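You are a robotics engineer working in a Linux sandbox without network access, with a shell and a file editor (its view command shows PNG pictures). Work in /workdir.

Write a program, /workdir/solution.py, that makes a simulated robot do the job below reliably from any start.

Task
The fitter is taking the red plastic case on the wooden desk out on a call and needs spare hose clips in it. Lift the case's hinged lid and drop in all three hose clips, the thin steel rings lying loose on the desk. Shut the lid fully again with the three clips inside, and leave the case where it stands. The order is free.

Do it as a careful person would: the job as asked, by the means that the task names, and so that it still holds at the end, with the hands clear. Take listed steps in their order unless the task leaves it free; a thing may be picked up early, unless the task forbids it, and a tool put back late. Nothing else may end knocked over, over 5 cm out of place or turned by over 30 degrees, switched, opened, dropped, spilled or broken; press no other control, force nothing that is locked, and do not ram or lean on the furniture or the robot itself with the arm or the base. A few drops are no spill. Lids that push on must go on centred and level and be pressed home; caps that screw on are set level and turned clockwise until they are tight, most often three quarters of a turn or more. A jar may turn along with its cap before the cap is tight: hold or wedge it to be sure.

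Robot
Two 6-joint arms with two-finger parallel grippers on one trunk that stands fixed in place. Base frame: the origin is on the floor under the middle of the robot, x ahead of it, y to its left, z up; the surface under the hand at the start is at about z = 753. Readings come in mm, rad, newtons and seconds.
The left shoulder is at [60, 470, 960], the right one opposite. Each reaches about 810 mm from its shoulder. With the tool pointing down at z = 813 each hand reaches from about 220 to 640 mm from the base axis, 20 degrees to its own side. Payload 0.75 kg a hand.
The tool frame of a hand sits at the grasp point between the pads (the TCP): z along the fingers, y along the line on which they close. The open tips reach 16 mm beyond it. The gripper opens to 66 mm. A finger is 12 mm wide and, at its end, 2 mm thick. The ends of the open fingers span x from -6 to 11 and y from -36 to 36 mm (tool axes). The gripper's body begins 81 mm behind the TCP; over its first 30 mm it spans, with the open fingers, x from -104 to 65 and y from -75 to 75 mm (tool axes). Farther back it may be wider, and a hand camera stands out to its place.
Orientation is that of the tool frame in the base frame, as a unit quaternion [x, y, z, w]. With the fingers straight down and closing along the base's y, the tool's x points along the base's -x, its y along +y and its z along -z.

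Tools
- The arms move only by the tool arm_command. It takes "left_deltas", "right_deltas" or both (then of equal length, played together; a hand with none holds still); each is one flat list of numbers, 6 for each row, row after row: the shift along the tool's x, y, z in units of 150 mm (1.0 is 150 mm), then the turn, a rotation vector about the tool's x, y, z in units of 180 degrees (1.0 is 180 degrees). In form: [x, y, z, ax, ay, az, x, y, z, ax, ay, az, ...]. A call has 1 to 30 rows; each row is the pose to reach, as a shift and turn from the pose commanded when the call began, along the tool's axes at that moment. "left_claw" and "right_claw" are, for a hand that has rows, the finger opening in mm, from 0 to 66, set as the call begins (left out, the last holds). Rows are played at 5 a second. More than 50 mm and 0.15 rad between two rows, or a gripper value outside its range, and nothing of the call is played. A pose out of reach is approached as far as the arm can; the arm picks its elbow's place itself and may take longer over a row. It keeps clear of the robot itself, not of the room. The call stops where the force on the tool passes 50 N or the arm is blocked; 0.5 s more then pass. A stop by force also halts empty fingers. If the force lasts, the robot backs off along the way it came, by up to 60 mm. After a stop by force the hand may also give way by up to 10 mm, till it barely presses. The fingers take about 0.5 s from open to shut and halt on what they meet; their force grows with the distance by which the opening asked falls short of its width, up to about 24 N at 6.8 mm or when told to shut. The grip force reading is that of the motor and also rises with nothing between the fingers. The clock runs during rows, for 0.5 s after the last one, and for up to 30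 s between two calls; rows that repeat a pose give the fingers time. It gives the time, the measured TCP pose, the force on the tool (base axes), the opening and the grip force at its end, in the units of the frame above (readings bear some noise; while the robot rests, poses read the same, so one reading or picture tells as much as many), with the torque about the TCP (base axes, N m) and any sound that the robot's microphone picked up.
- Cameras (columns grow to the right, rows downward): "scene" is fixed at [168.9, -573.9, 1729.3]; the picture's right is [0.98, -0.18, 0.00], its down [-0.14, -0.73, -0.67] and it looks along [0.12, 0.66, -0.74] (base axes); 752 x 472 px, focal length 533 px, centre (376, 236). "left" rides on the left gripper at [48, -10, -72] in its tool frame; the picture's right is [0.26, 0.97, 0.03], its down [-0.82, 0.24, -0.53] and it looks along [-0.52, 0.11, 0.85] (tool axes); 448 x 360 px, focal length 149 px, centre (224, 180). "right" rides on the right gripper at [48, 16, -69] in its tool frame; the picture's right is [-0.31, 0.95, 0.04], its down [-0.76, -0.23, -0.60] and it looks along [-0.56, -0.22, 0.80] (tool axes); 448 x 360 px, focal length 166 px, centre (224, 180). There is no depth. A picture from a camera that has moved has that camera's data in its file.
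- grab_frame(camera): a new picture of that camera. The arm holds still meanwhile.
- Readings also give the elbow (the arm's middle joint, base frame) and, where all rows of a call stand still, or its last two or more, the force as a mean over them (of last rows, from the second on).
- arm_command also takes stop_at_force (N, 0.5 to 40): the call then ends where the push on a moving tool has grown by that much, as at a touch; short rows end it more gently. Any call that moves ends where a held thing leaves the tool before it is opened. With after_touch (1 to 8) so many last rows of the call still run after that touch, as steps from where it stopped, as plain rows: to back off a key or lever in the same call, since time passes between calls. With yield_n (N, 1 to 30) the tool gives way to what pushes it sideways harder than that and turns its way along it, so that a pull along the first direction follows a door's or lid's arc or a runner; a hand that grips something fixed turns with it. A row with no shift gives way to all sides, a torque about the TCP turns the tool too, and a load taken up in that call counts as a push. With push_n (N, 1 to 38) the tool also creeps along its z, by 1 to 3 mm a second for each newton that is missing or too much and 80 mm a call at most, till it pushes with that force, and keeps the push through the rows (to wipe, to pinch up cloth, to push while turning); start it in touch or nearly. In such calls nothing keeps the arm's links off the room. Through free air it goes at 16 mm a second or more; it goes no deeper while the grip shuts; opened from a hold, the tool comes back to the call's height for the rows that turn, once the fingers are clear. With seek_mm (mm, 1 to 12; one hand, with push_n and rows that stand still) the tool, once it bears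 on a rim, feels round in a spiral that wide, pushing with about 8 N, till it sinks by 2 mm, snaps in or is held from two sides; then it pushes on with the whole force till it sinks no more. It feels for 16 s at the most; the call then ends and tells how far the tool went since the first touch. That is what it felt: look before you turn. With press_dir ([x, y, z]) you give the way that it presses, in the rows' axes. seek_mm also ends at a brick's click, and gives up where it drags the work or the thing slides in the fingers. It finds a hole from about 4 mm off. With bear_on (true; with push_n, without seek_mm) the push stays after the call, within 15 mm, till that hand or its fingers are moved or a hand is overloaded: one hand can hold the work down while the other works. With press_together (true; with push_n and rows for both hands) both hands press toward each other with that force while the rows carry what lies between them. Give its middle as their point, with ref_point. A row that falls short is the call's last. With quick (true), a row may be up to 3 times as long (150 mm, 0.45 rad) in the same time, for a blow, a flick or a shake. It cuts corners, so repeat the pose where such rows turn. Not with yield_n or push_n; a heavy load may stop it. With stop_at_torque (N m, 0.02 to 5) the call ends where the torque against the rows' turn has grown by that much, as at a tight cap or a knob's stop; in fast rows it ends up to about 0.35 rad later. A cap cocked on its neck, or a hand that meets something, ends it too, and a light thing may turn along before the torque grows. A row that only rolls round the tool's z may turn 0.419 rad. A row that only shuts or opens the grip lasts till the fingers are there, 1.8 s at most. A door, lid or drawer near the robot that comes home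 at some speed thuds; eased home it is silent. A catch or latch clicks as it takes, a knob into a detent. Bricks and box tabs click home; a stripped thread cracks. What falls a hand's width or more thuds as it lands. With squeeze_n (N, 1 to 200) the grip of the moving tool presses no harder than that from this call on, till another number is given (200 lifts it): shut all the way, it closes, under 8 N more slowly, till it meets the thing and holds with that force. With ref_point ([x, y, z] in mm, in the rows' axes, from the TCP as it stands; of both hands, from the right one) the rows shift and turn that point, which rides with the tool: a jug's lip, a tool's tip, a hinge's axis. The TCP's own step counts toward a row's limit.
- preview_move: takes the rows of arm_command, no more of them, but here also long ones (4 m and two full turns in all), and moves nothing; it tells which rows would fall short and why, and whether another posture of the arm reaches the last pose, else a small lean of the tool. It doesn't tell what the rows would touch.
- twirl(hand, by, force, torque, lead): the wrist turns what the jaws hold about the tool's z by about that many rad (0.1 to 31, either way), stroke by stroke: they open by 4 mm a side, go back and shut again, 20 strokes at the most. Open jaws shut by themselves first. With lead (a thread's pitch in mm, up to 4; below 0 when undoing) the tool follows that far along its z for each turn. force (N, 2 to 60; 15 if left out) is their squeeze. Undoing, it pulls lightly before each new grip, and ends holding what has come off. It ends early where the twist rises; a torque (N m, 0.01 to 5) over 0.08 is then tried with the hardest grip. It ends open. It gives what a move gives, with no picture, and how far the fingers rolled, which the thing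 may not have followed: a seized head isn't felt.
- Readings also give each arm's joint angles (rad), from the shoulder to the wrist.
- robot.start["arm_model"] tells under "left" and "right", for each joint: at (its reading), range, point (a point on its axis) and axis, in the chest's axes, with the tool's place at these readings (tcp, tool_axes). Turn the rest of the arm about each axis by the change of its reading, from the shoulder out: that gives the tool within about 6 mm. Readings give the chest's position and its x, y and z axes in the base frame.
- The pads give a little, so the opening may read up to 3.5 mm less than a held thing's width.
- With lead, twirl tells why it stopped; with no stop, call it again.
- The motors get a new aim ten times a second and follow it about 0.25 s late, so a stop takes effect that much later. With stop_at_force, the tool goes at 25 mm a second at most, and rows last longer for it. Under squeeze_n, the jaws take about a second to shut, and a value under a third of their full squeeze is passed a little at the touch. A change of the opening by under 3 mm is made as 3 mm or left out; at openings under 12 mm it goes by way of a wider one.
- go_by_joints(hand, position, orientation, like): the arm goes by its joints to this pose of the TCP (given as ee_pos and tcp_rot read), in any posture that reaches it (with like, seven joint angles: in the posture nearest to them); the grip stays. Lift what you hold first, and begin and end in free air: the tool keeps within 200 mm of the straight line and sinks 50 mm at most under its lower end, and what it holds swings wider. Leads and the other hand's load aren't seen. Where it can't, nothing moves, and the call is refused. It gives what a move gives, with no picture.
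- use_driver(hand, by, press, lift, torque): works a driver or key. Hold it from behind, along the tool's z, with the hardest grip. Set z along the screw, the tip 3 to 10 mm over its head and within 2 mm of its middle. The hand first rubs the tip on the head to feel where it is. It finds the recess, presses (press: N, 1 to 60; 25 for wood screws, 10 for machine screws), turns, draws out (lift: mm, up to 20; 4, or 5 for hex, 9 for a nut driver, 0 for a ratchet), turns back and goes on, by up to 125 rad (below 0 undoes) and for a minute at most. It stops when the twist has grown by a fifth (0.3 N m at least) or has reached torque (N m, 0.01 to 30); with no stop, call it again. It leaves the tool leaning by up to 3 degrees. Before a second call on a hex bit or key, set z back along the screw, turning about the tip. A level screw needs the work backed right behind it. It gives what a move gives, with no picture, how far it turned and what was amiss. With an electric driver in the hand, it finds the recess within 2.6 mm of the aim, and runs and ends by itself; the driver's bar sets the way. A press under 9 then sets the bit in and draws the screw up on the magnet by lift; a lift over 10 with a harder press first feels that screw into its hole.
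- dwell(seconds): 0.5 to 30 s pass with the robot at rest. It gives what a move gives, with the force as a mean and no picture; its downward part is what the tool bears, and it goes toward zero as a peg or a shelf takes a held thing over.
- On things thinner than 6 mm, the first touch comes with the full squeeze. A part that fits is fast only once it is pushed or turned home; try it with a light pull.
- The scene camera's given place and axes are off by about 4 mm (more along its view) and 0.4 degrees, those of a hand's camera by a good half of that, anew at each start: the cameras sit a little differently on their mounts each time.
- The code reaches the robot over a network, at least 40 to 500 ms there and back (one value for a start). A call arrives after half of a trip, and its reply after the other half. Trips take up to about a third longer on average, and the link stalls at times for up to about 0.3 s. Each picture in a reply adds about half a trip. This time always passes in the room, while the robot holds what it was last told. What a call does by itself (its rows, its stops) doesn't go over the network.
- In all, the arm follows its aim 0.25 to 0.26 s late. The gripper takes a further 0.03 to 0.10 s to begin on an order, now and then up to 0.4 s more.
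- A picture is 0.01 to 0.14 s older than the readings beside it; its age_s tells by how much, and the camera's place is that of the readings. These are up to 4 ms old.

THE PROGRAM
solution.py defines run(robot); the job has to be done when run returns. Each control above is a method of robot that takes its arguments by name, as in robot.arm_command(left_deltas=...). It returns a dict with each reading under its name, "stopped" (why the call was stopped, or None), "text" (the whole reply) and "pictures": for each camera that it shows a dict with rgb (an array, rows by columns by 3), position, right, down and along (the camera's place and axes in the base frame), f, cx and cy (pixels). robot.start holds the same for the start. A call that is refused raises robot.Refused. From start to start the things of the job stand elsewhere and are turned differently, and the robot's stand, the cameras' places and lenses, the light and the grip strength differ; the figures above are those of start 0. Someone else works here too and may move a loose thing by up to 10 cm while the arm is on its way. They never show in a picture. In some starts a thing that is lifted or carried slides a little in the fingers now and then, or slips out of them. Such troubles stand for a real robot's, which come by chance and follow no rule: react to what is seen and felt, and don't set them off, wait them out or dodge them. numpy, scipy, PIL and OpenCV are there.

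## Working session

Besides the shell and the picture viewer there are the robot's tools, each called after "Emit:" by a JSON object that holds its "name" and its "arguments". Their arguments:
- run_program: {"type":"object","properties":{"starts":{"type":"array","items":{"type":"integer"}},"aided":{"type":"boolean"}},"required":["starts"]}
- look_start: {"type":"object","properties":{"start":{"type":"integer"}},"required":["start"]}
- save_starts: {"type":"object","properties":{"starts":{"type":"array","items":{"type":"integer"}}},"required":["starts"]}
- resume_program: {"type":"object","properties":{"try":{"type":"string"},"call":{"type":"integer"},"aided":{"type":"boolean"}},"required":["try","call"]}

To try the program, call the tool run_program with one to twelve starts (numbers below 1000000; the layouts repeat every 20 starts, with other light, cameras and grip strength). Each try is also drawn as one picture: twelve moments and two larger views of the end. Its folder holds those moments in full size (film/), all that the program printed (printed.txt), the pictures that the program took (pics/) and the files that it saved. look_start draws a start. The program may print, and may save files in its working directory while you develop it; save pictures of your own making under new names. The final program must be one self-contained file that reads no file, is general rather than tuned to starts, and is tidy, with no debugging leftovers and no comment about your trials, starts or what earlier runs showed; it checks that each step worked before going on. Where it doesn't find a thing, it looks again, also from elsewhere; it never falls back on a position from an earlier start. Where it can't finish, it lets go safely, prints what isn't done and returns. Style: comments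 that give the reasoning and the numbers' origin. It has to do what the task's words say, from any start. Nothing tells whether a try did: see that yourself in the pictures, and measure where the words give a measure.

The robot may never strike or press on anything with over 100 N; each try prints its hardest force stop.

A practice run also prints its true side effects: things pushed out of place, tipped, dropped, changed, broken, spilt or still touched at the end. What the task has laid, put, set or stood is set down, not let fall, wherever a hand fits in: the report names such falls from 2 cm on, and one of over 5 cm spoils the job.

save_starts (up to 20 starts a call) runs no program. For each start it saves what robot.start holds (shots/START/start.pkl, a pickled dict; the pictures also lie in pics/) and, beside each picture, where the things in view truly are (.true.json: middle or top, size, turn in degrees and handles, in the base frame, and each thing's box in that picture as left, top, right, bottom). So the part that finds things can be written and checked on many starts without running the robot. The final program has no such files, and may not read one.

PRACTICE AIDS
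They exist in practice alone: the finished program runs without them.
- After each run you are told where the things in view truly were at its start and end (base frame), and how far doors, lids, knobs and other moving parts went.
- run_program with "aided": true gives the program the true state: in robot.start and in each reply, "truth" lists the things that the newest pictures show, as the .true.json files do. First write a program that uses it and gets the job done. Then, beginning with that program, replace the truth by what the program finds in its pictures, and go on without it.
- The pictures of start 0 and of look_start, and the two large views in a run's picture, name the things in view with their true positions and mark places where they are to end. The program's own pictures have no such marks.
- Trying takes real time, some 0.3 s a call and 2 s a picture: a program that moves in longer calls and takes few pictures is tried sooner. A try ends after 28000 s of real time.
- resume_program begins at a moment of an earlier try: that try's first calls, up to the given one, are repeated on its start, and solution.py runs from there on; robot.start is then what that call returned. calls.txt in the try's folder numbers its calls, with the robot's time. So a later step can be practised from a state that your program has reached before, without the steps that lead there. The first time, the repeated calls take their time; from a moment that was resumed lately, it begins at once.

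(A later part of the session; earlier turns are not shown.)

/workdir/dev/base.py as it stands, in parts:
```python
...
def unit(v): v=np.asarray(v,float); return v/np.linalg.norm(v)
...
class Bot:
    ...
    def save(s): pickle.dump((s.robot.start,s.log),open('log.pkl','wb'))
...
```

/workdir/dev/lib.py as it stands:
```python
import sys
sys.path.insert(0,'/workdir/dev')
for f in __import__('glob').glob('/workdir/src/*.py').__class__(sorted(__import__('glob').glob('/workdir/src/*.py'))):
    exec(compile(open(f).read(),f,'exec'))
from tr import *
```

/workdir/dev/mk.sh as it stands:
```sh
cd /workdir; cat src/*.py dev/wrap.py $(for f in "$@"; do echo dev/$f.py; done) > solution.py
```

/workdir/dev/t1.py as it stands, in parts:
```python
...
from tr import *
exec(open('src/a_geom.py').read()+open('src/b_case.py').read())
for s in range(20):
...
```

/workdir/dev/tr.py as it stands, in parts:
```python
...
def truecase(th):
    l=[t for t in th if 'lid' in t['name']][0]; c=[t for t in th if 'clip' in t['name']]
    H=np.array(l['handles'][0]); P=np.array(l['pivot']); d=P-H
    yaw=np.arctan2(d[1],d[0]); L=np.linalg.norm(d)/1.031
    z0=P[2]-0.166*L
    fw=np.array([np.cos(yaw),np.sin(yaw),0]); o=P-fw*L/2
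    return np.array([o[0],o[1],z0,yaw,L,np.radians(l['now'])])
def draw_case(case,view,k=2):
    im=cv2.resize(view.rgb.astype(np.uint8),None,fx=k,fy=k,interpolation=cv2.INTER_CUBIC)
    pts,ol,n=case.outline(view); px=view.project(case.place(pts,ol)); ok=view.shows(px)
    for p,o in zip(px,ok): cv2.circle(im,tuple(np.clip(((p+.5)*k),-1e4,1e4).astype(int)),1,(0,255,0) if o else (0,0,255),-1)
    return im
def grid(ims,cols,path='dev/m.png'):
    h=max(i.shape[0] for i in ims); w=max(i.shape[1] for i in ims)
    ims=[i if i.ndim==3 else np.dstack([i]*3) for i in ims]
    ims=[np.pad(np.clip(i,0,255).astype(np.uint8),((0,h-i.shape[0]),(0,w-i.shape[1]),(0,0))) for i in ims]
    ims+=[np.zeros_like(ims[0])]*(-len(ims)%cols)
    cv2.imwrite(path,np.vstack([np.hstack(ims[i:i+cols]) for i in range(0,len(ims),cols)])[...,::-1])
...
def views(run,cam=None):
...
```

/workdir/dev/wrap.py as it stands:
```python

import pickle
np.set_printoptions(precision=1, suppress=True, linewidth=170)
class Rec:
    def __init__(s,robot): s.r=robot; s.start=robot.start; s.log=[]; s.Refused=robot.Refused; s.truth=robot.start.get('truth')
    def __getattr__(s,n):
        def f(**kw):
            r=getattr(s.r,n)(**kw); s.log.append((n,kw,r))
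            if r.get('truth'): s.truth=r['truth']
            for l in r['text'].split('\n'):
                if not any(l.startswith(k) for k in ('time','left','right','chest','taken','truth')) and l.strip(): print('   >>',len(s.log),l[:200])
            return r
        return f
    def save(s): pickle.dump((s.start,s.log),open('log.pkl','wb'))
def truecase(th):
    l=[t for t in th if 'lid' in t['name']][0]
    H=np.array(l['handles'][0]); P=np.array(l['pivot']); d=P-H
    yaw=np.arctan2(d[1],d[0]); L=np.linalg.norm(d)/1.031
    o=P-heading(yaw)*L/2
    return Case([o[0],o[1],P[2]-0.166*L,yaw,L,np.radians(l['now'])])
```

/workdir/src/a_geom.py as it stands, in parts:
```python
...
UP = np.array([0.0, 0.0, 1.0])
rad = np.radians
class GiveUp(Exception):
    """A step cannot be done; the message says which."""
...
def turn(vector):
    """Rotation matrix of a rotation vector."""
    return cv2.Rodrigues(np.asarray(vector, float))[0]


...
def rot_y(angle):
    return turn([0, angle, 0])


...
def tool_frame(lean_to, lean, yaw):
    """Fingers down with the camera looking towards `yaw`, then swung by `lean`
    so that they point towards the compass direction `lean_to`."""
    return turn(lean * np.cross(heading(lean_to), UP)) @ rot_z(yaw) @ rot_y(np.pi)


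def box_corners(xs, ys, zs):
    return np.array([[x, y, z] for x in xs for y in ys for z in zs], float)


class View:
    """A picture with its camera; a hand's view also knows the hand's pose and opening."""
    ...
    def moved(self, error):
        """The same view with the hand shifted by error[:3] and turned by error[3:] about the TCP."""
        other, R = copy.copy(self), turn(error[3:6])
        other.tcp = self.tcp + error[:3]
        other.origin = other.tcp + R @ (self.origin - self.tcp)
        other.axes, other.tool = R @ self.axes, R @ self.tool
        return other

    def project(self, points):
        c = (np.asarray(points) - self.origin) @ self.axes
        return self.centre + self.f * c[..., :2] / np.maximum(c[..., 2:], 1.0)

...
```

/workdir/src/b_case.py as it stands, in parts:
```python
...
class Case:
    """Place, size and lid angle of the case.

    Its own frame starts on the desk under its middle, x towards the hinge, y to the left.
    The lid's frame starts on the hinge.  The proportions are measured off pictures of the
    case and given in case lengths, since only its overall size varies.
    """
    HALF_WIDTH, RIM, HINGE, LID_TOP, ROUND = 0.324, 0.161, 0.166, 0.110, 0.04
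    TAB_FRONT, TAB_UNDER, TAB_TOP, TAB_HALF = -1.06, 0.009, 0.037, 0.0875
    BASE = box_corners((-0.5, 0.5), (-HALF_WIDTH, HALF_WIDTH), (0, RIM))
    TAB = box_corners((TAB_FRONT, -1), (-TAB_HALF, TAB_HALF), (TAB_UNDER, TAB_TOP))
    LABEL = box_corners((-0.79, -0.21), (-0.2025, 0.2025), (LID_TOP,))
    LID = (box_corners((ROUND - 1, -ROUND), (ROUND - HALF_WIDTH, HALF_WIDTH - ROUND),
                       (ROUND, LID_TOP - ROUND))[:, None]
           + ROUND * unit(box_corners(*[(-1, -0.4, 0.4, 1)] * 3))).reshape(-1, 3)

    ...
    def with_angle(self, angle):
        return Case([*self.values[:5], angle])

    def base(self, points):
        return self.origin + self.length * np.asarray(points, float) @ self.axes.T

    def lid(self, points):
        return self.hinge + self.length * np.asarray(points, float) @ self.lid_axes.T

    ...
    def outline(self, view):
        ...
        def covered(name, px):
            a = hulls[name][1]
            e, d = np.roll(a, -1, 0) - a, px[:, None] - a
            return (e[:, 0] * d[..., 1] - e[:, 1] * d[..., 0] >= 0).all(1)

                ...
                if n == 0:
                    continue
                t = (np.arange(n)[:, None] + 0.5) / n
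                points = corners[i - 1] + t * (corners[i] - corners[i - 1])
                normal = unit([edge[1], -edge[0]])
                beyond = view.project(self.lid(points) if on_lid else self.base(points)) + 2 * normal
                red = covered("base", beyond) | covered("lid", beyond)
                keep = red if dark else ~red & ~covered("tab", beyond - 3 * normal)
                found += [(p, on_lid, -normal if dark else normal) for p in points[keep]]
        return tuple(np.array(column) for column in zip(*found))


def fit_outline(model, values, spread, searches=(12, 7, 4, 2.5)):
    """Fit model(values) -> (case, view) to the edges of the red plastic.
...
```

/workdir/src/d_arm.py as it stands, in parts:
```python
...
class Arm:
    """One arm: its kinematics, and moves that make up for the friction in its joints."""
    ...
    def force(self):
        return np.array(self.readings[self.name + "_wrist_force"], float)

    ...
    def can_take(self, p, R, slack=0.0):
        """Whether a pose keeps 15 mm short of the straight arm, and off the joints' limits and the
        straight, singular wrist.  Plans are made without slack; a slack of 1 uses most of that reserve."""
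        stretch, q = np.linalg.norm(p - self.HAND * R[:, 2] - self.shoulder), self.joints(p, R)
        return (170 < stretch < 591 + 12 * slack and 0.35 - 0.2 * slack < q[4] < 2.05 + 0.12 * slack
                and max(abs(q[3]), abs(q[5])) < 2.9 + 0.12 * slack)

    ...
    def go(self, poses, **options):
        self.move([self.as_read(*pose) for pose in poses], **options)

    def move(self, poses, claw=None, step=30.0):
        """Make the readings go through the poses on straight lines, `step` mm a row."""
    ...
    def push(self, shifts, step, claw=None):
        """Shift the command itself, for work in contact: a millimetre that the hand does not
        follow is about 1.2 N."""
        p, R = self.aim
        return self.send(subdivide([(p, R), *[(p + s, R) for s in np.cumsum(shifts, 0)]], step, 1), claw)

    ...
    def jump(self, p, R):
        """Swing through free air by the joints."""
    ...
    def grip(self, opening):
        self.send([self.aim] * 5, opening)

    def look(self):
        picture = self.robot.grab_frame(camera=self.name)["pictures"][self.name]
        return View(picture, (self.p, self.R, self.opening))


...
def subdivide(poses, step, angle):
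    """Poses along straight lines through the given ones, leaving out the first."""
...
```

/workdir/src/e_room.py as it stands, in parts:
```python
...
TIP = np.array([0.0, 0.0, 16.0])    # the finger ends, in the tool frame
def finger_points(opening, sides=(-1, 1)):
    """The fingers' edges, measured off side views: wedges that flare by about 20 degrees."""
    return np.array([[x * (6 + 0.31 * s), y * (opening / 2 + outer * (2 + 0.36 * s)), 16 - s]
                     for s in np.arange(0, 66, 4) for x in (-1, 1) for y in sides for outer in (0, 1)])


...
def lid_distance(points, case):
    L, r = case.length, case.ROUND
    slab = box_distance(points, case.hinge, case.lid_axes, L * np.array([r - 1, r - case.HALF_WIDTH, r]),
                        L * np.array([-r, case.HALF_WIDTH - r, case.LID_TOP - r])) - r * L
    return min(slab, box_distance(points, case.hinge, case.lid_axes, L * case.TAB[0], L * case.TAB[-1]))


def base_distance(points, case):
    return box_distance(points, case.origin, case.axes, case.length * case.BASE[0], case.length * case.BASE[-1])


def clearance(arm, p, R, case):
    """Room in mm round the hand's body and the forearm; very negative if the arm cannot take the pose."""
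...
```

```bash
cd /workdir && python - <<'EOF'
import re
s=open('src/b_case.py').read()
old="""                found += [(p, on_lid, -normal if dark else normal) for p in points[keep]]
"""
new=old+"""        # Close up, the rims that face a hand's camera border on the dark gap under a low lid.
        eye = (view.origin - self.origin) @ self.axes / self.length - [0, 0, self.RIM]
        for axis, sign in ((0, -1), (1, -1), (1, 1)) if view.tcp is not None and self.angle < 0.2 else ():
            half = np.array([0.5, self.HALF_WIDTH])
            if sign * eye[axis] - half[axis] > max(eye[2], 0.05):
                points = np.full((24, 3), self.RIM)
                points[:, axis] = sign * (half[axis] - self.WALL * (eye[2] > 0))
                points[:, 1 - axis] = half[1 - axis] * np.linspace(-0.93, 0.93 - 0.7 * axis, 24)
                px = view.project(self.base(points))
                normal = unit((px[-1] - px[0])[::-1] * [1, -1])
                normal *= np.sign(normal @ (view.project(self.base(points[12]) + UP) - px[12]))
                found += [(p, False, normal) for p in points[~covered("tab", px)]]
"""
s=s.replace(old,new).replace("HALF_WIDTH, RIM, HINGE, LID_TOP, ROUND = 0.324, 0.161, 0.166, 0.110, 0.04","HALF_WIDTH, WALL, RIM, HINGE, LID_TOP, ROUND = 0.324, 0.008, 0.161, 0.166, 0.110, 0.04")
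open('src/b_case.py','w').write(s)
EOF
cat > dev/t7.py <<'EOF'
exec(open('/workdir/dev/lib.py').read())
import time
np.set_printoptions(precision=1)
for run in sys.argv[1:]:
    s,vs=views(run); case=Case(truecase(s['truth'])); err={'left':np.zeros(6),'right':np.zeros(6)}; ims=[]
    print(run)
    for c,pic,hand,th in vs:
        if c=='scene': continue
        v=View(pic,hand); side=1 if c=='left' else -1; t=time.time()
        fits=[fit_outline(lambda e:(case.with_angle(e[6]),v.moved(e)),[*err[c],a],[10,10,10,.07,.07,.07,da],se) for se in ((25,14,7,4,2.5),(8,4,2.5)) for a,da in ((0,.02),(.05,.02))]
        x,sh=max(fits,key=lambda f:f[1]); err[c]=x[:6]; w=v.moved(x)
        tip=(w.tcp+w.tool@np.array([0,side*34,16])-case.base([-.5,side*case.HALF_WIDTH,case.RIM]))@case.axes*[1,-side,1]
        print(c[0],'sh %.2f a %.1f true %.1f'%(sh,np.degrees(x[6]),np.degrees(truecase(th)[5])),tip,' '.join('%.1f/%.2f'%(np.degrees(f[0][6]),f[1]) for f in fits),'%.1fs'%(time.time()-t))
        ims.append(draw_case(case.with_angle(x[6]),w))
    grid([ims[i] for i in (1,2,5,-1)],2)
EOF
python dev/t7.py 017_start21 017_start13 017_start9
```

```text
017_start21
r sh 0.98 a 0.2 true -0.0 [-51.3  15.3  61.7] 0.2/0.98 0.4/0.97 0.2/0.98 0.4/0.98 0.2s
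r sh 0.93 a -0.0 true -0.0 [-25.1  63.6  -8. ] -0.0/0.93 0.0/0.91 -0.0/0.92 3.7/0.50 0.2s
l sh 0.96 a -0.4 true 0.1 [ 27.5 -89.1  47.2] -0.5/0.93 0.1/0.91 -0.4/0.96 1.0/0.90 0.2s
l sh 0.92 a -0.1 true 0.1 [ 26.8 -36.2  -8.2] -0.1/0.92 1.6/0.75 -0.2/0.91 2.1/0.70 0.2s
l sh 0.96 a -0.1 true 0.1 [ 25.6 -14.3 -19.8] -0.1/0.96 0.2/0.93 -0.0/0.95 3.6/0.64 0.2s
l sh 0.91 a -0.1 true 0.1 [28.9 -4.4 -8.8] 0.0/0.87 0.2/0.87 -0.1/0.91 1.8/0.74 0.2s
l sh 0.93 a -0.1 true 0.1 [30.4 -4.4 -8.3] -0.1/0.93 0.3/0.87 -0.1/0.92 1.9/0.71 0.2s
l sh 0.95 a -0.1 true 0.1 [30.9 -3.7 -8.5] -0.1/0.95 0.2/0.87 -0.1/0.95 1.8/0.78 0.2s
l sh 0.94 a -0.1 true 0.1 [32.5 -4.2 -8.9] -0.1/0.94 0.1/0.91 -0.1/0.94 3.3/0.75 0.2s
l sh 0.93 a -0.1 true 0.1 [32.3 -3.6 -9.2] -0.1/0.93 0.2/0.91 -0.1/0.92 2.0/0.68 0.2s
l sh 0.94 a -0.1 true 0.1 [ 32.9  -3.6 -10.6] -0.1/0.94 0.1/0.89 -0.1/0.94 2.3/0.67 0.2s
l sh 0.95 a -0.1 true 0.1 [ 33.9  -3.8 -10.3] -0.1/0.95 0.2/0.92 -0.1/0.94 2.2/0.73 0.2s
l sh 0.94 a -0.2 true 0.1 [ 34.3  -4.  -11.2] -0.2/0.94 0.0/0.93 -0.2/0.94 1.8/0.80 0.2s
l sh 0.97 a -0.0 true 0.1 [38.  -4.1 -8. ] -0.2/0.95 1.0/0.94 -0.0/0.97 1.9/0.87 0.2s
l sh 0.95 a -0.1 true 0.1 [ 40.4  -3.9 -14.1] -0.1/0.95 2.0/0.84 -0.1/0.95 2.3/0.84 0.2s
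l sh 0.94 a -0.0 true 0.0 [ 40.6  -4.5 -20.4] 0.0/0.93 0.2/0.89 -0.0/0.94 1.3/0.89 0.2s
l sh 0.95 a -0.0 true 0.0 [ 42.9  -4.3 -21.1] -0.0/0.95 1.4/0.89 -0.1/0.94 0.8/0.88 0.2s
l sh 0.96 a 0.6 true 0.0 [ 43.4  -5.2 -20.9] -0.1/0.95 1.0/0.90 -0.1/0.95 0.6/0.96 0.2s
l sh 0.96 a -0.1 true 0.0 [ 43.4  -4.3 -21.6] -0.0/0.95 1.1/0.92 -0.1/0.96 1.1/0.90 0.2s
017_start13
l sh 0.94 a 1.1 true -0.0 [-56.   14.   60.4] 0.6/0.94 1.1/0.94 0.7/0.87 1.5/0.89 0.2s
l sh 0.86 a 0.7 true -0.0 [-29.1  51.3  -0.2] 0.4/0.84 0.7/0.86 0.2/0.80 0.7/0.86 0.2s
r sh 0.95 a 0.7 true 0.1 [ 20.1 -89.5  42.9] 0.3/0.93 0.7/0.95 0.4/0.94 0.7/0.92 0.2s
r sh 0.91 a 0.1 true 0.1 [ 22.9 -35.8  -6.3] 0.2/0.90 0.4/0.87 0.1/0.91 2.0/0.71 0.2s
r sh 0.94 a -0.0 true 0.1 [ 24.4 -13.8 -17.7] 0.0/0.92 2.2/0.76 -0.0/0.94 2.2/0.77 0.2s
r sh 0.92 a 0.0 true 0.1 [27.2 -5.6 -6.9] 0.0/0.92 0.3/0.92 0.0/0.92 1.9/0.71 0.2s
r sh 0.94 a 0.8 true 0.1 [26.1 -5.1 -1.9] 0.1/0.93 0.8/0.94 0.1/0.94 1.8/0.70 0.2s
r sh 0.94 a 0.2 true 0.1 [27.  -3.4 -6. ] 0.2/0.94 1.0/0.92 0.3/0.94 2.2/0.68 0.2s
r sh 0.97 a 0.2 true 0.1 [29.  -3.1 -5.8] 0.2/0.97 1.1/0.94 0.2/0.97 2.1/0.67 0.2s
r sh 0.94 a 0.1 true 0.1 [29.5 -3.5 -6.2] 0.1/0.94 1.2/0.92 0.1/0.94 2.1/0.67 0.2s
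r sh 0.95 a 0.1 true 0.1 [29.7 -3.  -7.1] 0.1/0.95 1.0/0.93 0.1/0.94 1.9/0.63 0.2s
r sh 0.92 a -0.0 true 0.1 [30.5 -3.  -7.7] -0.1/0.91 1.0/0.91 -0.0/0.92 2.0/0.63 0.2s
r sh 0.94 a 0.2 true 0.1 [31.4 -3.1 -5.9] 0.2/0.93 1.1/0.92 0.2/0.94 1.9/0.65 0.2s
r sh 0.95 a 0.2 true 0.1 [34.6 -3.3 -0.3] 0.3/0.94 1.1/0.91 0.2/0.95 1.3/0.91 0.2s
r sh 0.92 a 0.1 true 0.2 [35.6 -1.2  1.1] 0.0/0.90 1.1/0.88 0.1/0.92 2.4/0.73 0.2s
r sh 0.87 a 0.9 true 2.8 [34.2  4.7 -4.9] 0.9/0.87 3.6/0.76 0.9/0.87 3.6/0.75 0.2s
r sh 0.94 a 2.5 true 2.8 [27.7  5.8 -1.2] 1.0/0.89 2.5/0.94 1.0/0.89 3.8/0.79 0.2s
017_start9
l sh 0.97 a 0.5 true -0.0 [-37.7   0.6  60.2] 0.3/0.91 0.5/0.90 0.3/0.94 0.5/0.97 0.2s
l sh 0.95 a 0.1 true -0.0 [-23.7  61.1  -7.5] 0.1/0.95 0.1/0.94 0.2/0.94 0.9/0.90 0.3s
r sh 0.87 a -0.7 true 0.1 [ 15.9 -85.2  35. ] -0.7/0.87 0.8/0.79 -0.4/0.67 0.8/0.81 0.2s
r sh 0.85 a -0.2 true 0.1 [ 25.8 -35.1  -8.4] -0.2/0.85 0.2/0.84 -0.2/0.85 2.7/0.66 0.2s
r sh 0.88 a -0.1 true 0.1 [ 33.7 -22.9 -24. ] -0.1/0.88 0.2/0.86 -0.1/0.88 3.2/0.56 0.2s
r sh 0.94 a -0.0 true 0.1 [26.7 -3.9 -9. ] -0.0/0.93 0.7/0.93 -0.0/0.94 1.9/0.74 0.2s
r sh 0.94 a -0.0 true 0.1 [26.2 -2.3 -7.4] -0.0/0.94 0.7/0.93 -0.0/0.94 2.3/0.71 0.2s
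r sh 0.96 a 0.7 true 0.1 [25.6 -3.5 -2.7] -0.0/0.94 0.7/0.96 -0.0/0.94 2.2/0.71 0.2s
r sh 0.94 a 0.1 true 0.1 [27.2 -2.3 -5.8] 0.1/0.94 1.1/0.93 0.1/0.93 2.5/0.69 0.2s
r sh 0.95 a 0.0 true 0.1 [29.6 -1.8 -3.7] -0.0/0.95 0.8/0.95 0.0/0.95 2.3/0.73 0.2s
r sh 0.95 a 0.9 true 0.1 [31.1 -3.1  3.9] -0.0/0.94 0.9/0.95 -0.0/0.93 2.2/0.71 0.2s
r sh 0.93 a 0.2 true 0.1 [31.9 -1.9  1.7] 0.2/0.93 1.3/0.91 0.2/0.93 1.3/0.92 0.2s
r sh 0.95 a 0.1 true 0.1 [31.4 -0.8  1.2] 0.1/0.94 1.1/0.93 0.1/0.95 1.3/0.92 0.2s
r sh 0.95 a 0.1 true 0.1 [31.4 -0.5  0.9] 0.1/0.95 1.1/0.92 0.1/0.93 1.8/0.80 0.2s
r sh 0.92 a 0.9 true 0.1 [31.2 -2.1  5.8] 0.1/0.91 0.9/0.92 0.1/0.91 1.6/0.81 0.2s
r sh 0.95 a 0.2 true 0.1 [31.7 -0.1  0.9] 0.2/0.95 1.1/0.92 0.2/0.95 1.1/0.95 0.2s
r sh 0.93 a 0.0 true 0.2 [32.8  2.  -0.9] 0.0/0.93 0.7/0.92 0.0/0.93 2.2/0.73 0.2s
r sh 0.97 a 3.7 true 4.3 [35.   5.8 -1.7] 1.7/0.88 3.7/0.97 1.9/0.87 3.7/0.97 0.2s
```

View /workdir/dev/m.png

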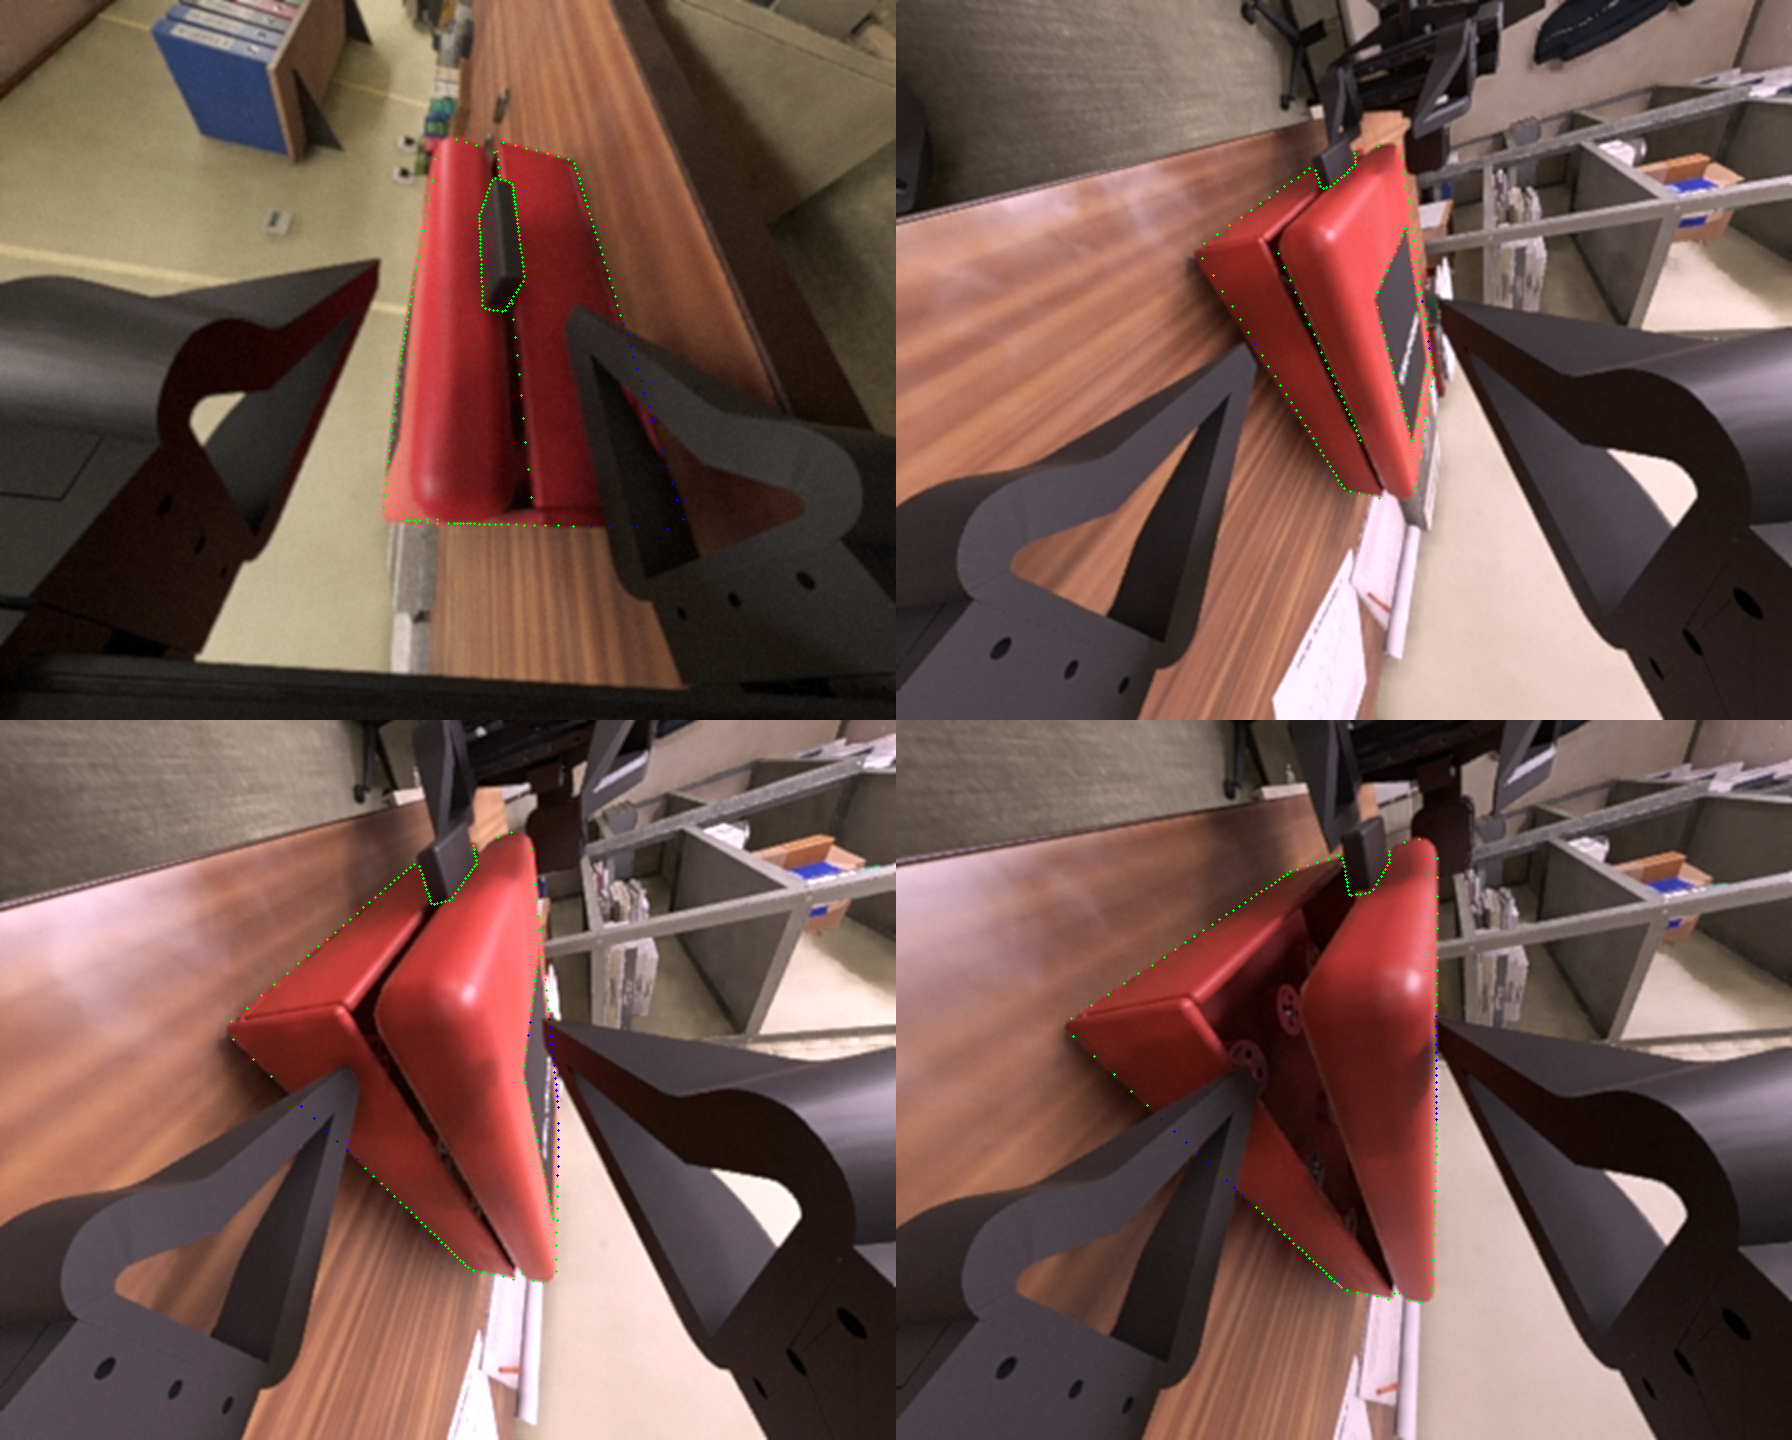

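```bash
cd /workdir && sed -i 's/> max(eye\[2\], 0.05):/> max(0.55 * eye[2], 0.05):/' src/b_case.py && python dev/t7.py 017_start13 017_start9 014_start7 | cut -c1-100
```

```text
017_start13
l sh 0.94 a 1.2 true -0.0 [-56.   14.   60.5] 0.6/0.94 1.2/0.94 0.7/0.88 1.5/0.89 0.2s
l sh 0.87 a 0.7 true -0.0 [-29.1  51.4  -0.3] 0.6/0.85 0.7/0.86 0.2/0.80 0.7/0.87 0.2s
r sh 0.95 a 0.7 true 0.1 [ 20.1 -89.5  42.9] 0.3/0.93 0.7/0.95 0.4/0.94 0.7/0.92 0.2s
r sh 0.91 a 0.1 true 0.1 [ 22.9 -35.8  -6.3] 0.2/0.90 0.4/0.87 0.1/0.91 2.0/0.71 0.2s
r sh 0.93 a -0.0 true 0.1 [ 24.  -13.6 -18. ] -0.1/0.92 -0.0/0.93 -0.1/0.92 1.6/0.71 0.2s
r sh 0.93 a 0.0 true 0.1 [27.2 -5.7 -6.8] 0.0/0.92 0.3/0.91 0.0/0.93 1.9/0.70 0.2s
r sh 0.92 a -0.1 true 0.1 [26.2 -3.3 -6.9] -0.0/0.92 0.4/0.92 -0.1/0.92 1.7/0.68 0.2s
r sh 0.93 a 0.3 true 0.1 [27.1 -3.9 -6. ] -0.1/0.92 0.3/0.93 -0.0/0.92 1.9/0.68 0.2s
r sh 0.93 a -0.0 true 0.1 [29.  -2.8 -6.9] -0.0/0.93 0.3/0.91 -0.0/0.93 2.2/0.68 0.2s
r sh 0.93 a 0.3 true 0.1 [29.7 -4.3 -5.4] -0.1/0.92 0.3/0.93 -0.0/0.92 2.0/0.69 0.2s
r sh 0.91 a 0.2 true 0.1 [29.8 -3.7 -6.5] -0.1/0.90 0.2/0.91 -0.1/0.90 2.1/0.63 0.2s
r sh 0.90 a 0.3 true 0.1 [30.7 -4.  -6.4] -0.2/0.88 0.3/0.90 -0.2/0.88 2.2/0.69 0.2s
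r sh 0.91 a -0.2 true 0.1 [31.5 -2.5 -7.9] -0.1/0.91 0.4/0.88 -0.2/0.91 2.5/0.63 0.2s
r sh 0.91 a -0.2 true 0.1 [34.6 -2.6 -2.3] -0.2/0.90 0.6/0.88 -0.2/0.91 2.5/0.66 0.2s
r sh 0.87 a 0.2 true 0.2 [35.7 -1.8  1.5] -0.1/0.86 0.2/0.87 -0.2/0.86 3.2/0.55 0.2s
r sh 0.91 a 1.9 true 2.8 [33.7  4.8  0.3] 1.9/0.91 4.0/0.73 1.9/0.91 4.0/0.73 0.2s
r sh 0.92 a 2.6 true 2.8 [27.7  5.6 -0.9] 2.1/0.90 2.6/0.91 2.1/0.91 2.6/0.92 0.2s
017_start9
l sh 0.94 a 0.5 true -0.0 [-37.7   0.6  60.3] 0.2/0.89 0.4/0.88 0.2/0.90 0.5/0.94 0.2s
l sh 0.94 a 0.1 true -0.0 [-23.8  60.7  -7.4] 0.0/0.91 0.1/0.94 0.4/0.93 0.6/0.86 0.2s
r sh 0.87 a -0.7 true 0.1 [ 15.9 -85.2  35. ] -0.7/0.87 0.8/0.79 -0.4/0.67 0.8/0.81 0.2s
r sh 0.80 a -1.1 true 0.1 [ 26.5 -33.2 -14.9] -1.1/0.80 -0.0/0.78 -1.0/0.80 1.8/0.62 0.2s
r sh 0.80 a -1.0 true 0.1 [ 35.2 -17.5 -32.8] -1.1/0.78 -1.0/0.80 -1.1/0.78 2.8/0.51 0.2s
r sh 0.84 a -0.2 true 0.1 [ 26.5  -3.1 -10.4] -0.4/0.82 -0.2/0.84 -0.4/0.82 3.0/0.53 0.2s
r sh 0.82 a -0.0 true 0.1 [26.  -2.2 -7.8] -0.3/0.81 -0.0/0.82 -0.9/0.79 1.8/0.62 0.2s
r sh 0.81 a -0.0 true 0.1 [25.8 -2.  -7.7] -0.4/0.79 -0.0/0.81 -0.3/0.79 2.0/0.67 0.2s
r sh 0.85 a -0.1 true 0.1 [27.2 -1.8 -7.1] -0.5/0.78 0.4/0.84 -0.1/0.85 2.1/0.67 0.2s
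r sh 0.87 a -0.2 true 0.1 [29.7 -1.2 -5.5] -1.2/0.87 0.3/0.85 -0.2/0.87 1.0/0.74 0.2s
r sh 0.84 a -0.2 true 0.1 [31.3 -1.2 -3.2] -0.2/0.84 0.3/0.82 -0.2/0.84 2.0/0.67 0.2s
r sh 0.82 a -0.2 true 0.1 [31.9 -1.  -1. ] -0.3/0.82 0.4/0.82 -0.2/0.82 2.3/0.68 0.2s
r sh 0.86 a -1.2 true 0.1 [32.  -0.8 -6.6] -1.2/0.86 0.4/0.83 -0.2/0.84 2.5/0.63 0.2s
r sh 0.85 a -0.3 true 0.1 [31.4  0.3 -1.3] -0.3/0.85 0.5/0.84 -0.3/0.83 3.6/0.59 0.2s
r sh 0.88 a -0.0 true 0.1 [31.3 -0.3  0.5] -0.0/0.85 0.5/0.87 -0.0/0.88 2.0/0.69 0.2s
r sh 0.90 a -0.0 true 0.1 [31.7  0.5 -0.6] -0.0/0.89 0.5/0.88 -0.0/0.90 1.5/0.76 0.2s
r sh 0.88 a 0.0 true 0.2 [32.8  2.  -1.1] 0.0/0.88 0.5/0.87 0.0/0.88 2.1/0.67 0.2s
r sh 0.95 a 3.6 true 4.3 [34.9  6.1 -2.6] 2.6/0.85 3.6/0.95 2.5/0.85 3.6/0.95 0.2s
014_start7
l sh 0.98 a 0.3 true -0.0 [-49.4  14.4  67.1] 0.2/0.98 0.7/0.98 0.3/0.98 0.7/0.98 0.2s
l sh 0.87 a 0.1 true -0.0 [-24.2  63.6  -4.2] 0.1/0.87 0.2/0.87 0.3/0.85 3.9/0.50 0.2s
r sh 0.91 a 0.2 true 0.2 [ 42.8 -87.9  62.4] 0.2/0.91 0.6/0.90 0.1/0.89 1.0/0.89 0.2s
r sh 0.95 a 0.1 true 0.2 [ 35.8 -26.6  20.8] 0.1/0.95 0.6/0.92 0.1/0.94 0.7/0.92 0.2s
r sh 0.97 a 0.7 true 0.2 [37.  -7.8 11.4] 0.2/0.95 0.7/0.97 0.3/0.95 0.7/0.95 0.2s
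r sh 0.95 a 0.7 true 0.2 [37.2 -7.6 11. ] 0.2/0.94 0.7/0.93 0.3/0.94 0.7/0.95 0.2s
r sh 0.94 a 0.6 true 0.2 [36.  -5.5 10.6] 0.2/0.93 0.6/0.94 0.2/0.93 0.6/0.94 0.2s
r sh 0.93 a 0.2 true 0.3 [36.3 -2.6  9.7] 0.2/0.93 0.6/0.92 0.2/0.92 0.7/0.91 0.2s
r sh 0.94 a 0.5 true 0.3 [36.8 -3.6 11. ] 0.1/0.93 0.5/0.94 0.1/0.93 0.5/0.93 0.2s
r sh 0.96 a 0.5 true 0.3 [37.5 -2.9 11.7] 0.1/0.94 0.5/0.96 0.2/0.95 0.6/0.92 0.2s
r sh 0.95 a 0.6 true 0.3 [38.7 -3.5 11.6] 0.1/0.94 0.5/0.94 0.2/0.94 0.6/0.95 0.2s
r sh 0.96 a 0.2 true 0.3 [39.4 -2.3  8.6] 0.2/0.96 0.6/0.93 0.2/0.95 0.6/0.93 0.2s
r sh 0.94 a 0.5 true 0.2 [40.6 -3.5  8.9] 0.2/0.92 0.5/0.94 0.2/0.91 1.4/0.89 0.2s
r sh 0.85 a 3.1 true 2.9 [38.8  1.5  4.6] 2.4/0.77 4.2/0.78 1.3/0.71 3.1/0.85 0.2s
r sh 0.94 a 3.1 true 2.9 [38.9  1.7  4. ] 2.2/0.87 3.1/0.94 1.4/0.74 3.1/0.91 0.2s
r sh 0.95 a 3.0 true 3.0 [39.   2.   3.9] 2.2/0.91 3.0/0.95 1.1/0.77 3.0/0.95 0.2s
r sh 0.97 a 3.7 true 3.7 [38.9  2.3  3.6] 3.0/0.95 3.8/0.96 2.6/0.90 3.7/0.97 0.2s
r sh 0.94 a 3.5 true 4.1 [38.8  4.9  1.6] 2.6/0.89 3.5/0.94 2.2/0.86 3.5/0.93 0.2s
```

```bash
cd /workdir && cat > dev/t8.py <<'EOF'
exec(open('/workdir/dev/lib.py').read())
np.set_printoptions(precision=1)
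for run in sys.argv[1:]:
    s,vs=views(run); case=Case(truecase(s['truth']))
    for wall in (0.004,0.008,0.012,0.016):
      Case.WALL=wall; err={'left':np.zeros(6),'right':np.zeros(6)}; o=[]
      for c,pic,hand,th in vs:
        if c=='scene': continue
        v=View(pic,hand)
        fits=[fit_outline(lambda e:(case.with_angle(e[6]),v.moved(e)),[*err[c],a],[10,10,10,.07,.07,.07,da],se) for se in ((25,14,7,4,2.5),(8,4,2.5)) for a,da in ((0,.02),(.05,.02))]
        x,sh=max(fits,key=lambda f:f[1]); err[c]=x[:6]
        o.append((sh,np.degrees(x[6]-truecase(th)[5])))
      o=np.array(o); print(run,wall,'share %.3f'%o[:,0].mean(),'angle err mean %.2f sd %.2f'%(o[:,1].mean(),o[:,1].std()))
EOF
python dev/t8.py 017_start13 017_start9 014_start7 017_start21
```

```text
017_start13 0.004 share 0.913 angle err mean -0.33 sd 0.52
017_start13 0.008 share 0.915 angle err mean 0.07 sd 0.45
017_start13 0.012 share 0.920 angle err mean 0.21 sd 0.28
017_start13 0.016 share 0.920 angle err mean 0.40 sd 0.17
017_start9 0.004 share 0.854 angle err mean -0.60 sd 0.59
017_start9 0.008 share 0.863 angle err mean -0.39 sd 0.45
017_start9 0.012 share 0.880 angle err mean -0.01 sd 0.50
017_start9 0.016 share 0.893 angle err mean -0.06 sd 0.57
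014_start7 0.004 share 0.937 angle err mean -0.10 sd 0.38
014_start7 0.008 share 0.938 angle err mean 0.13 sd 0.25
014_start7 0.012 share 0.945 angle err mean 0.27 sd 0.24
014_start7 0.016 share 0.939 angle err mean 0.39 sd 0.27
017_start21 0.004 share 0.949 angle err mean -0.29 sd 0.26
017_start21 0.008 share 0.944 angle err mean -0.16 sd 0.18
017_start21 0.012 share 0.949 angle err mean 0.04 sd 0.07
017_start21 0.016 share 0.951 angle err mean 0.23 sd 0.14
```

```bash
cd /workdir && sed -i 's/= 0.324, 0.008, 0.161/= 0.324, 0.012, 0.161/' src/b_case.py && cat > src/f_lid.py <<'EOF'
# ---------------------------------------------------------------- the lid

LATCHED = rad(1.5)      # a latched lid stands under 0.3 degrees, a free one rests on its catch at over 2.5


class Fork:
    """An open hand that lies on its side and comes at the lid from the arm's own side, one finger
    under it and one over it.  It never clamps the lid, so the hand's errors do not drag the case."""

    def __init__(self, arm, skew, lean):
        self.arm, self.skew, self.lean = arm, rad(skew), rad(lean)

    def pose(self, case, spot, below, depth):
        """The lower pad `below` a spot of the lid, with its end `depth` mm past it."""
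        side = self.arm.side
        R = case.lid_axes @ tool_frame(-side * self.skew, self.lean, side * (np.pi / 2 - self.skew))
        return case.lid(spot) - below * case.lid_axes[:, 2] - R @ [0, side * 33, TIP[2] - depth], R

    def at_tab(self, case, below=0.0):
        return self.pose(case, [case.TAB_FRONT + 0.012, self.arm.side * case.TAB_HALF, case.TAB_UNDER], below, 16)

    def at_edge(self, case, below=0.0, out=0.0, depth=25.0):
        p, R = self.pose(case, [-0.88, self.arm.side * case.HALF_WIDTH, 0], below, depth)
        return p - out * self.inward(case), R

    def inward(self, case):
        return -self.arm.side * case.axes[:, 1]

    def room(self, case, pose):
        p, R = pose
        return min(clearance(self.arm, p, R, case), 12, base_distance(p + finger_points(66) @ R.T, case) + 6,
                   lid_distance(p + finger_points(66, [-self.arm.side]) @ R.T, case) + 4)


def plan_tab(arm, case):
    """The fork that has most room at the tab; a flatter one pushes the case aside less."""
    def merit(fork):
        raised = case.with_angle(rad(7))
        return min(fork.room(case, fork.at_tab(case, 10)), fork.room(raised, fork.at_tab(raised))) + 6 * fork.lean

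    fork = max((Fork(arm, skew, lean) for skew in range(50, 81, 5) for lean in range(60, 86, 5)), key=merit)
    if merit(fork) < 6 * fork.lean:
        raise GiveUp("the lid's tab is out of reach")
    return fork


def plan_swing(arms, case, tops):
    """A fork on the lid's side edge that can follow it up to one of the angles `tops`, and that angle.
    At a lean of 75 degrees the lower finger's back is about level, so it can also bear on the rim."""
    plans = []
    for fork in (Fork(arm, skew, 75) for arm in arms for skew in (60, 70, 80, 100, 110)):
        for top in tops:
            stations = [case.with_angle(a) for a in np.linspace(rad(5), top, 8)]
            room = min(fork.room(case.with_angle(0), fork.at_edge(case.with_angle(0), depth=0)) + 6,
                       *[fork.room(c, fork.at_edge(c)) for c in stations])
            if room > 2 and all(fork.arm.can_take(*fork.at_edge(c, out=90), slack=0.5) for c in stations):
                slack = -np.linalg.norm(case.hinge - fork.arm.shoulder) / 100
                plans.append((np.degrees(top) - 8 * abs(fork.skew - rad(78)) + room / 2 + slack, fork, top))
    if not plans:
        raise GiveUp("the lid's edge is out of reach")
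    return max(plans, key=lambda plan: plan[0])[1:]


def sight(arm, case, doubt=0.02):
    """Look at the case with a hand's camera.  This gives the hand's error against the case, and
    the case with the lid's angle as seen; `doubt` (rad) is how far that may be off beforehand."""
    view = arm.look()

    def fit(error, angle, spread, searches):
        return fit_outline(lambda v: (case.with_angle(v[6]), view.moved(v)), [*error, angle],
                           [*HAND_DOUBT, spread], searches)

    angles = {max(case.angle + k * 2.5 * doubt, 0) for k in (-1, 0, 1)}
    values, share = max((fit(arm.error, angle, doubt, searches) for angle in angles
                         for searches in ((25, 14, 7, 4, 2.5), (8, 4, 2.5))), key=lambda f: f[1])
    if share < 0.6:
        raise GiveUp("the case is not where it was seen before")
    if values[6] < LATCHED:
        values = np.r_[fit(values[:6], 0, 0.001, (8, 4, 2.5))[0][:6], 0]
    arm.error = values[:6]
    return case.with_angle(values[6])


HAND_DOUBT = [10, 10, 10, 0.07, 0.07, 0.07]     # the readings are off by some mm and 2 to 6 degrees


def pull_tab(fork, case):
    """Slip a finger under the tab and pull up with about the 13 N that lift the case's front."""
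    arm = fork.arm
    p, R = fork.at_tab(case, 10)
    arm.jump(p - 90 * R[:, 2] + 200 * UP, R)
    arm.move([(p - 90 * R[:, 2] + 60 * UP, R)], claw=66)
    for back, above in ((45, 12), (22, 3)):
        p, R = fork.at_tab(sight(arm, case), 10)
        arm.go([(p - back * R[:, 2] + above * UP, R)], step=15)
    case = sight(arm, case)
    arm.go([fork.at_tab(case, 10), fork.at_tab(case)], step=6)
    arm.push([16 * UP], 4)
    for _ in range(3):
        if arm.force[2] > -25:      # 12 to 15 N of the reading are the shoulder's friction
            arm.push([4 * UP], 4)


def hold_base(fork, case, preload):
    """Slide a fingertip down the lid's side till it drops into the 2 mm seam and bears on the rim."""
    arm, inward = fork.arm, fork.inward(case)
    for out, above in ((25, 28), (7, 15)):
        arm.go([fork.at_edge(case, -above, out, depth=0)], step=12)
        if sight(arm, case).angle > LATCHED:
            return True

    def off_seam():
        p, R = arm.p + arm.error[:3], turn(arm.error[3:]) @ arm.R
        corners = p + box_corners((-7, 9), (arm.side * 33,), (TIP[2] + 1,)) @ R.T
        corners -= case.lid([-0.88, arm.side * case.HALF_WIDTH, 0])
        return (corners @ inward).max(), corners[:, 2].mean()

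    depth, height = off_seam()
    arm.push([(preload - depth) * inward + min(7 - height, 0) * UP], 2)
    arm.push([2 * inward - 24 * UP], 1)
    return sight(arm, case).angle > LATCHED or off_seam()[1] > -9


def unlatch(edge, tab, case):
    """Get the lid over its catch.  The catch can be stronger than the case is heavy, so one
    hand holds the base down while the other one lifts the tab.  Ends with the tab held up."""
    pull_tab(tab, case)
    for preload in (4, 7, 10):
        case = sight(edge.arm, case)
        if case.angle > LATCHED or hold_base(edge, case, preload):
            # Closing raises the lower finger without the shoulder's friction nearing the force limit.
            tab.arm.grip(34)
            for _ in range(3):
                case = sight(edge.arm, case)
                if case.angle > LATCHED:
                    return case
                if edge.arm.force[2] < 26:
                    edge.arm.push([-7 * UP], 2)
        edge.arm.go([edge.at_edge(case, -15, 25, depth=0)], step=10)
        tab.arm.grip(66)
    raise GiveUp("the lid's catch did not let go")


def beside_lid(fork, case, doubt):
    """Bring the fork next to the lid's edge and look."""
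    p, R = fork.at_edge(case, -50 * (case.angle < 0.3), out=100)
    fork.arm.jump(p + max(1000 - p[2], 0) * UP, R)
    fork.arm.move([(p, R)], claw=66)
    return sight(fork.arm, case, doubt)


def enter_edge(fork, case):
    """Put the fork round the lid's edge, its lower finger midway between rim and lid if these are close."""
    def below():
        return min(0.44 * case.length * case.angle - 4, 9)

    for out in (55, 34):
        if (fork.arm.p + fork.arm.error[:3] - fork.at_edge(case, out=out + 10)[0]) @ fork.inward(case) < 0:
            fork.arm.go([fork.at_edge(case, below(), out)], step=12)
            case = sight(fork.arm, case)
    fork.arm.go([fork.at_edge(case, below(), 26), fork.at_edge(case, below())], step=6)
    return case


def swing(fork, case, angle, below=0.0):
    """Take the lid along its arc to `angle` and leave it sideways."""
    arc = [case.with_angle(a) for a in np.linspace(case.angle, angle, 16)[1:]]
    fork.arm.go([fork.at_edge(c, below * min(c.angle / 0.4, 1)) for c in arc], step=14)
    return arc[-1]


def open_lid(arms, case):
    edge, top = plan_swing(arms, case, rad([55, 51, 47]))
    case = beside_lid(edge, case, 0.04)
    helper = None
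    if case.angle < rad(4):
        helper = plan_tab(next(arm for arm in arms if arm is not edge.arm), case)
        case = unlatch(edge, helper, case)
    case = enter_edge(edge, case)
    if helper:
        helper.arm.grip(66)
        helper.arm.go([helper.at_tab(case.with_angle(rad(1)), 6)], step=8)
        retreat(helper.arm)
    case = swing(edge, case, top)
    edge.arm.go([edge.at_edge(case, 9), edge.at_edge(case, 9, 90)], step=12)
    case = sight(edge.arm, case)
    retreat(edge.arm)
    if case.angle < top - rad(8):
        raise GiveUp("the lid did not stay open")
    return case


def lower_lid(arms, case):
    edge = plan_swing(arms, case, [case.angle - rad(2)])[0]
    case = enter_edge(edge, beside_lid(edge, case, 0.03))
    case = swing(edge, case, rad(10), 10)
    case = sight(edge.arm, case).with_angle(rad(3.5))
    edge.arm.go([edge.at_edge(case), edge.at_edge(case, out=45)], step=6)
    retreat(edge.arm)
    return case


def retreat(arm):
    """Back off along the fingers, rise, and go to the rest pose, clear of the scene camera's view."""
    p, R = arm.p, arm.R
    for back in (60, 30, 0):
        path = [(p - back * R[:, 2], R), (p - back * R[:, 2] + max(960 - p[2], 0) * UP, R)]
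        if all(arm.can_take(*pose, slack=1) for pose in subdivide([(p, R), *path], 30, 1)):
            arm.move(path)
            break
    arm.jump(np.array([300.0, 470.0 * arm.side, 1158.0]), rot_y(np.pi))
    arm.error = np.zeros(6)


EOF
cat > dev/hook.py <<'EOF'
G={}
def true():
    c=truecase(G['rb'].truth); b=[t for t in G['rb'].truth if t['name']=='red tool case' and 'tilt' in t]
    return (c.values-G['c0'].values*[1,1,1,1,1,0])[[0,1,3,5]]*[1,1,57.3,57.3],b and b[0]['tilt']
_sight=sight; _fit=fit_outline
def fit_outline(*a,**k):
    r=_fit(*a,**k); G['sh']=max(G.get('sh',0),r[1]); return r
def sight(arm,case,*a,**k):
    G['sh']=0
    try: c=_sight(arm,case,*a,**k)
    except GiveUp: print('sight failed %.2f'%G['sh']); raise
    tip=(arm.p+arm.error[:3]+turn(arm.error[3:])@arm.R@np.array([0,arm.side*34,16])-c.lid([-1,arm.side*c.HALF_WIDTH,0]))@c.lid_axes*[1,-arm.side,1]
    print(len(G['rb'].log),arm.name[0],'%.2f a%.1f'%(G['sh'],np.degrees(c.angle)),'tip',tip,'F',*[np.round(x.force).astype(int) for x in G['arms']],*(true() if G['rb'].truth else ()))
    return c
def begin(robot):
    rb=G['rb']=Rec(robot); rd=dict(robot.start)
    if rb.truth: G['c0']=truecase(rb.truth)
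    arms=G['arms']=[Arm(rb,rd,n) for n in ('left','right')]
    return rb,arms
EOF
cat > dev/e15.py <<'EOF'
def run(robot):
    rb,arms=begin(robot)
    try:
        for a in arms:
            if abs(a.p[1])<400: retreat(a)
        case=open_lid(arms,G['c0'])
        rb.grab_frame(camera='scene')
        lower_lid(arms,case)
        rb.grab_frame(camera='scene'); print(*true())
    except GiveUp as e: print('GIVEUP',e)
    finally: rb.save()
EOF
sh dev/mk.sh hook e15
```

```text
(no output)
```

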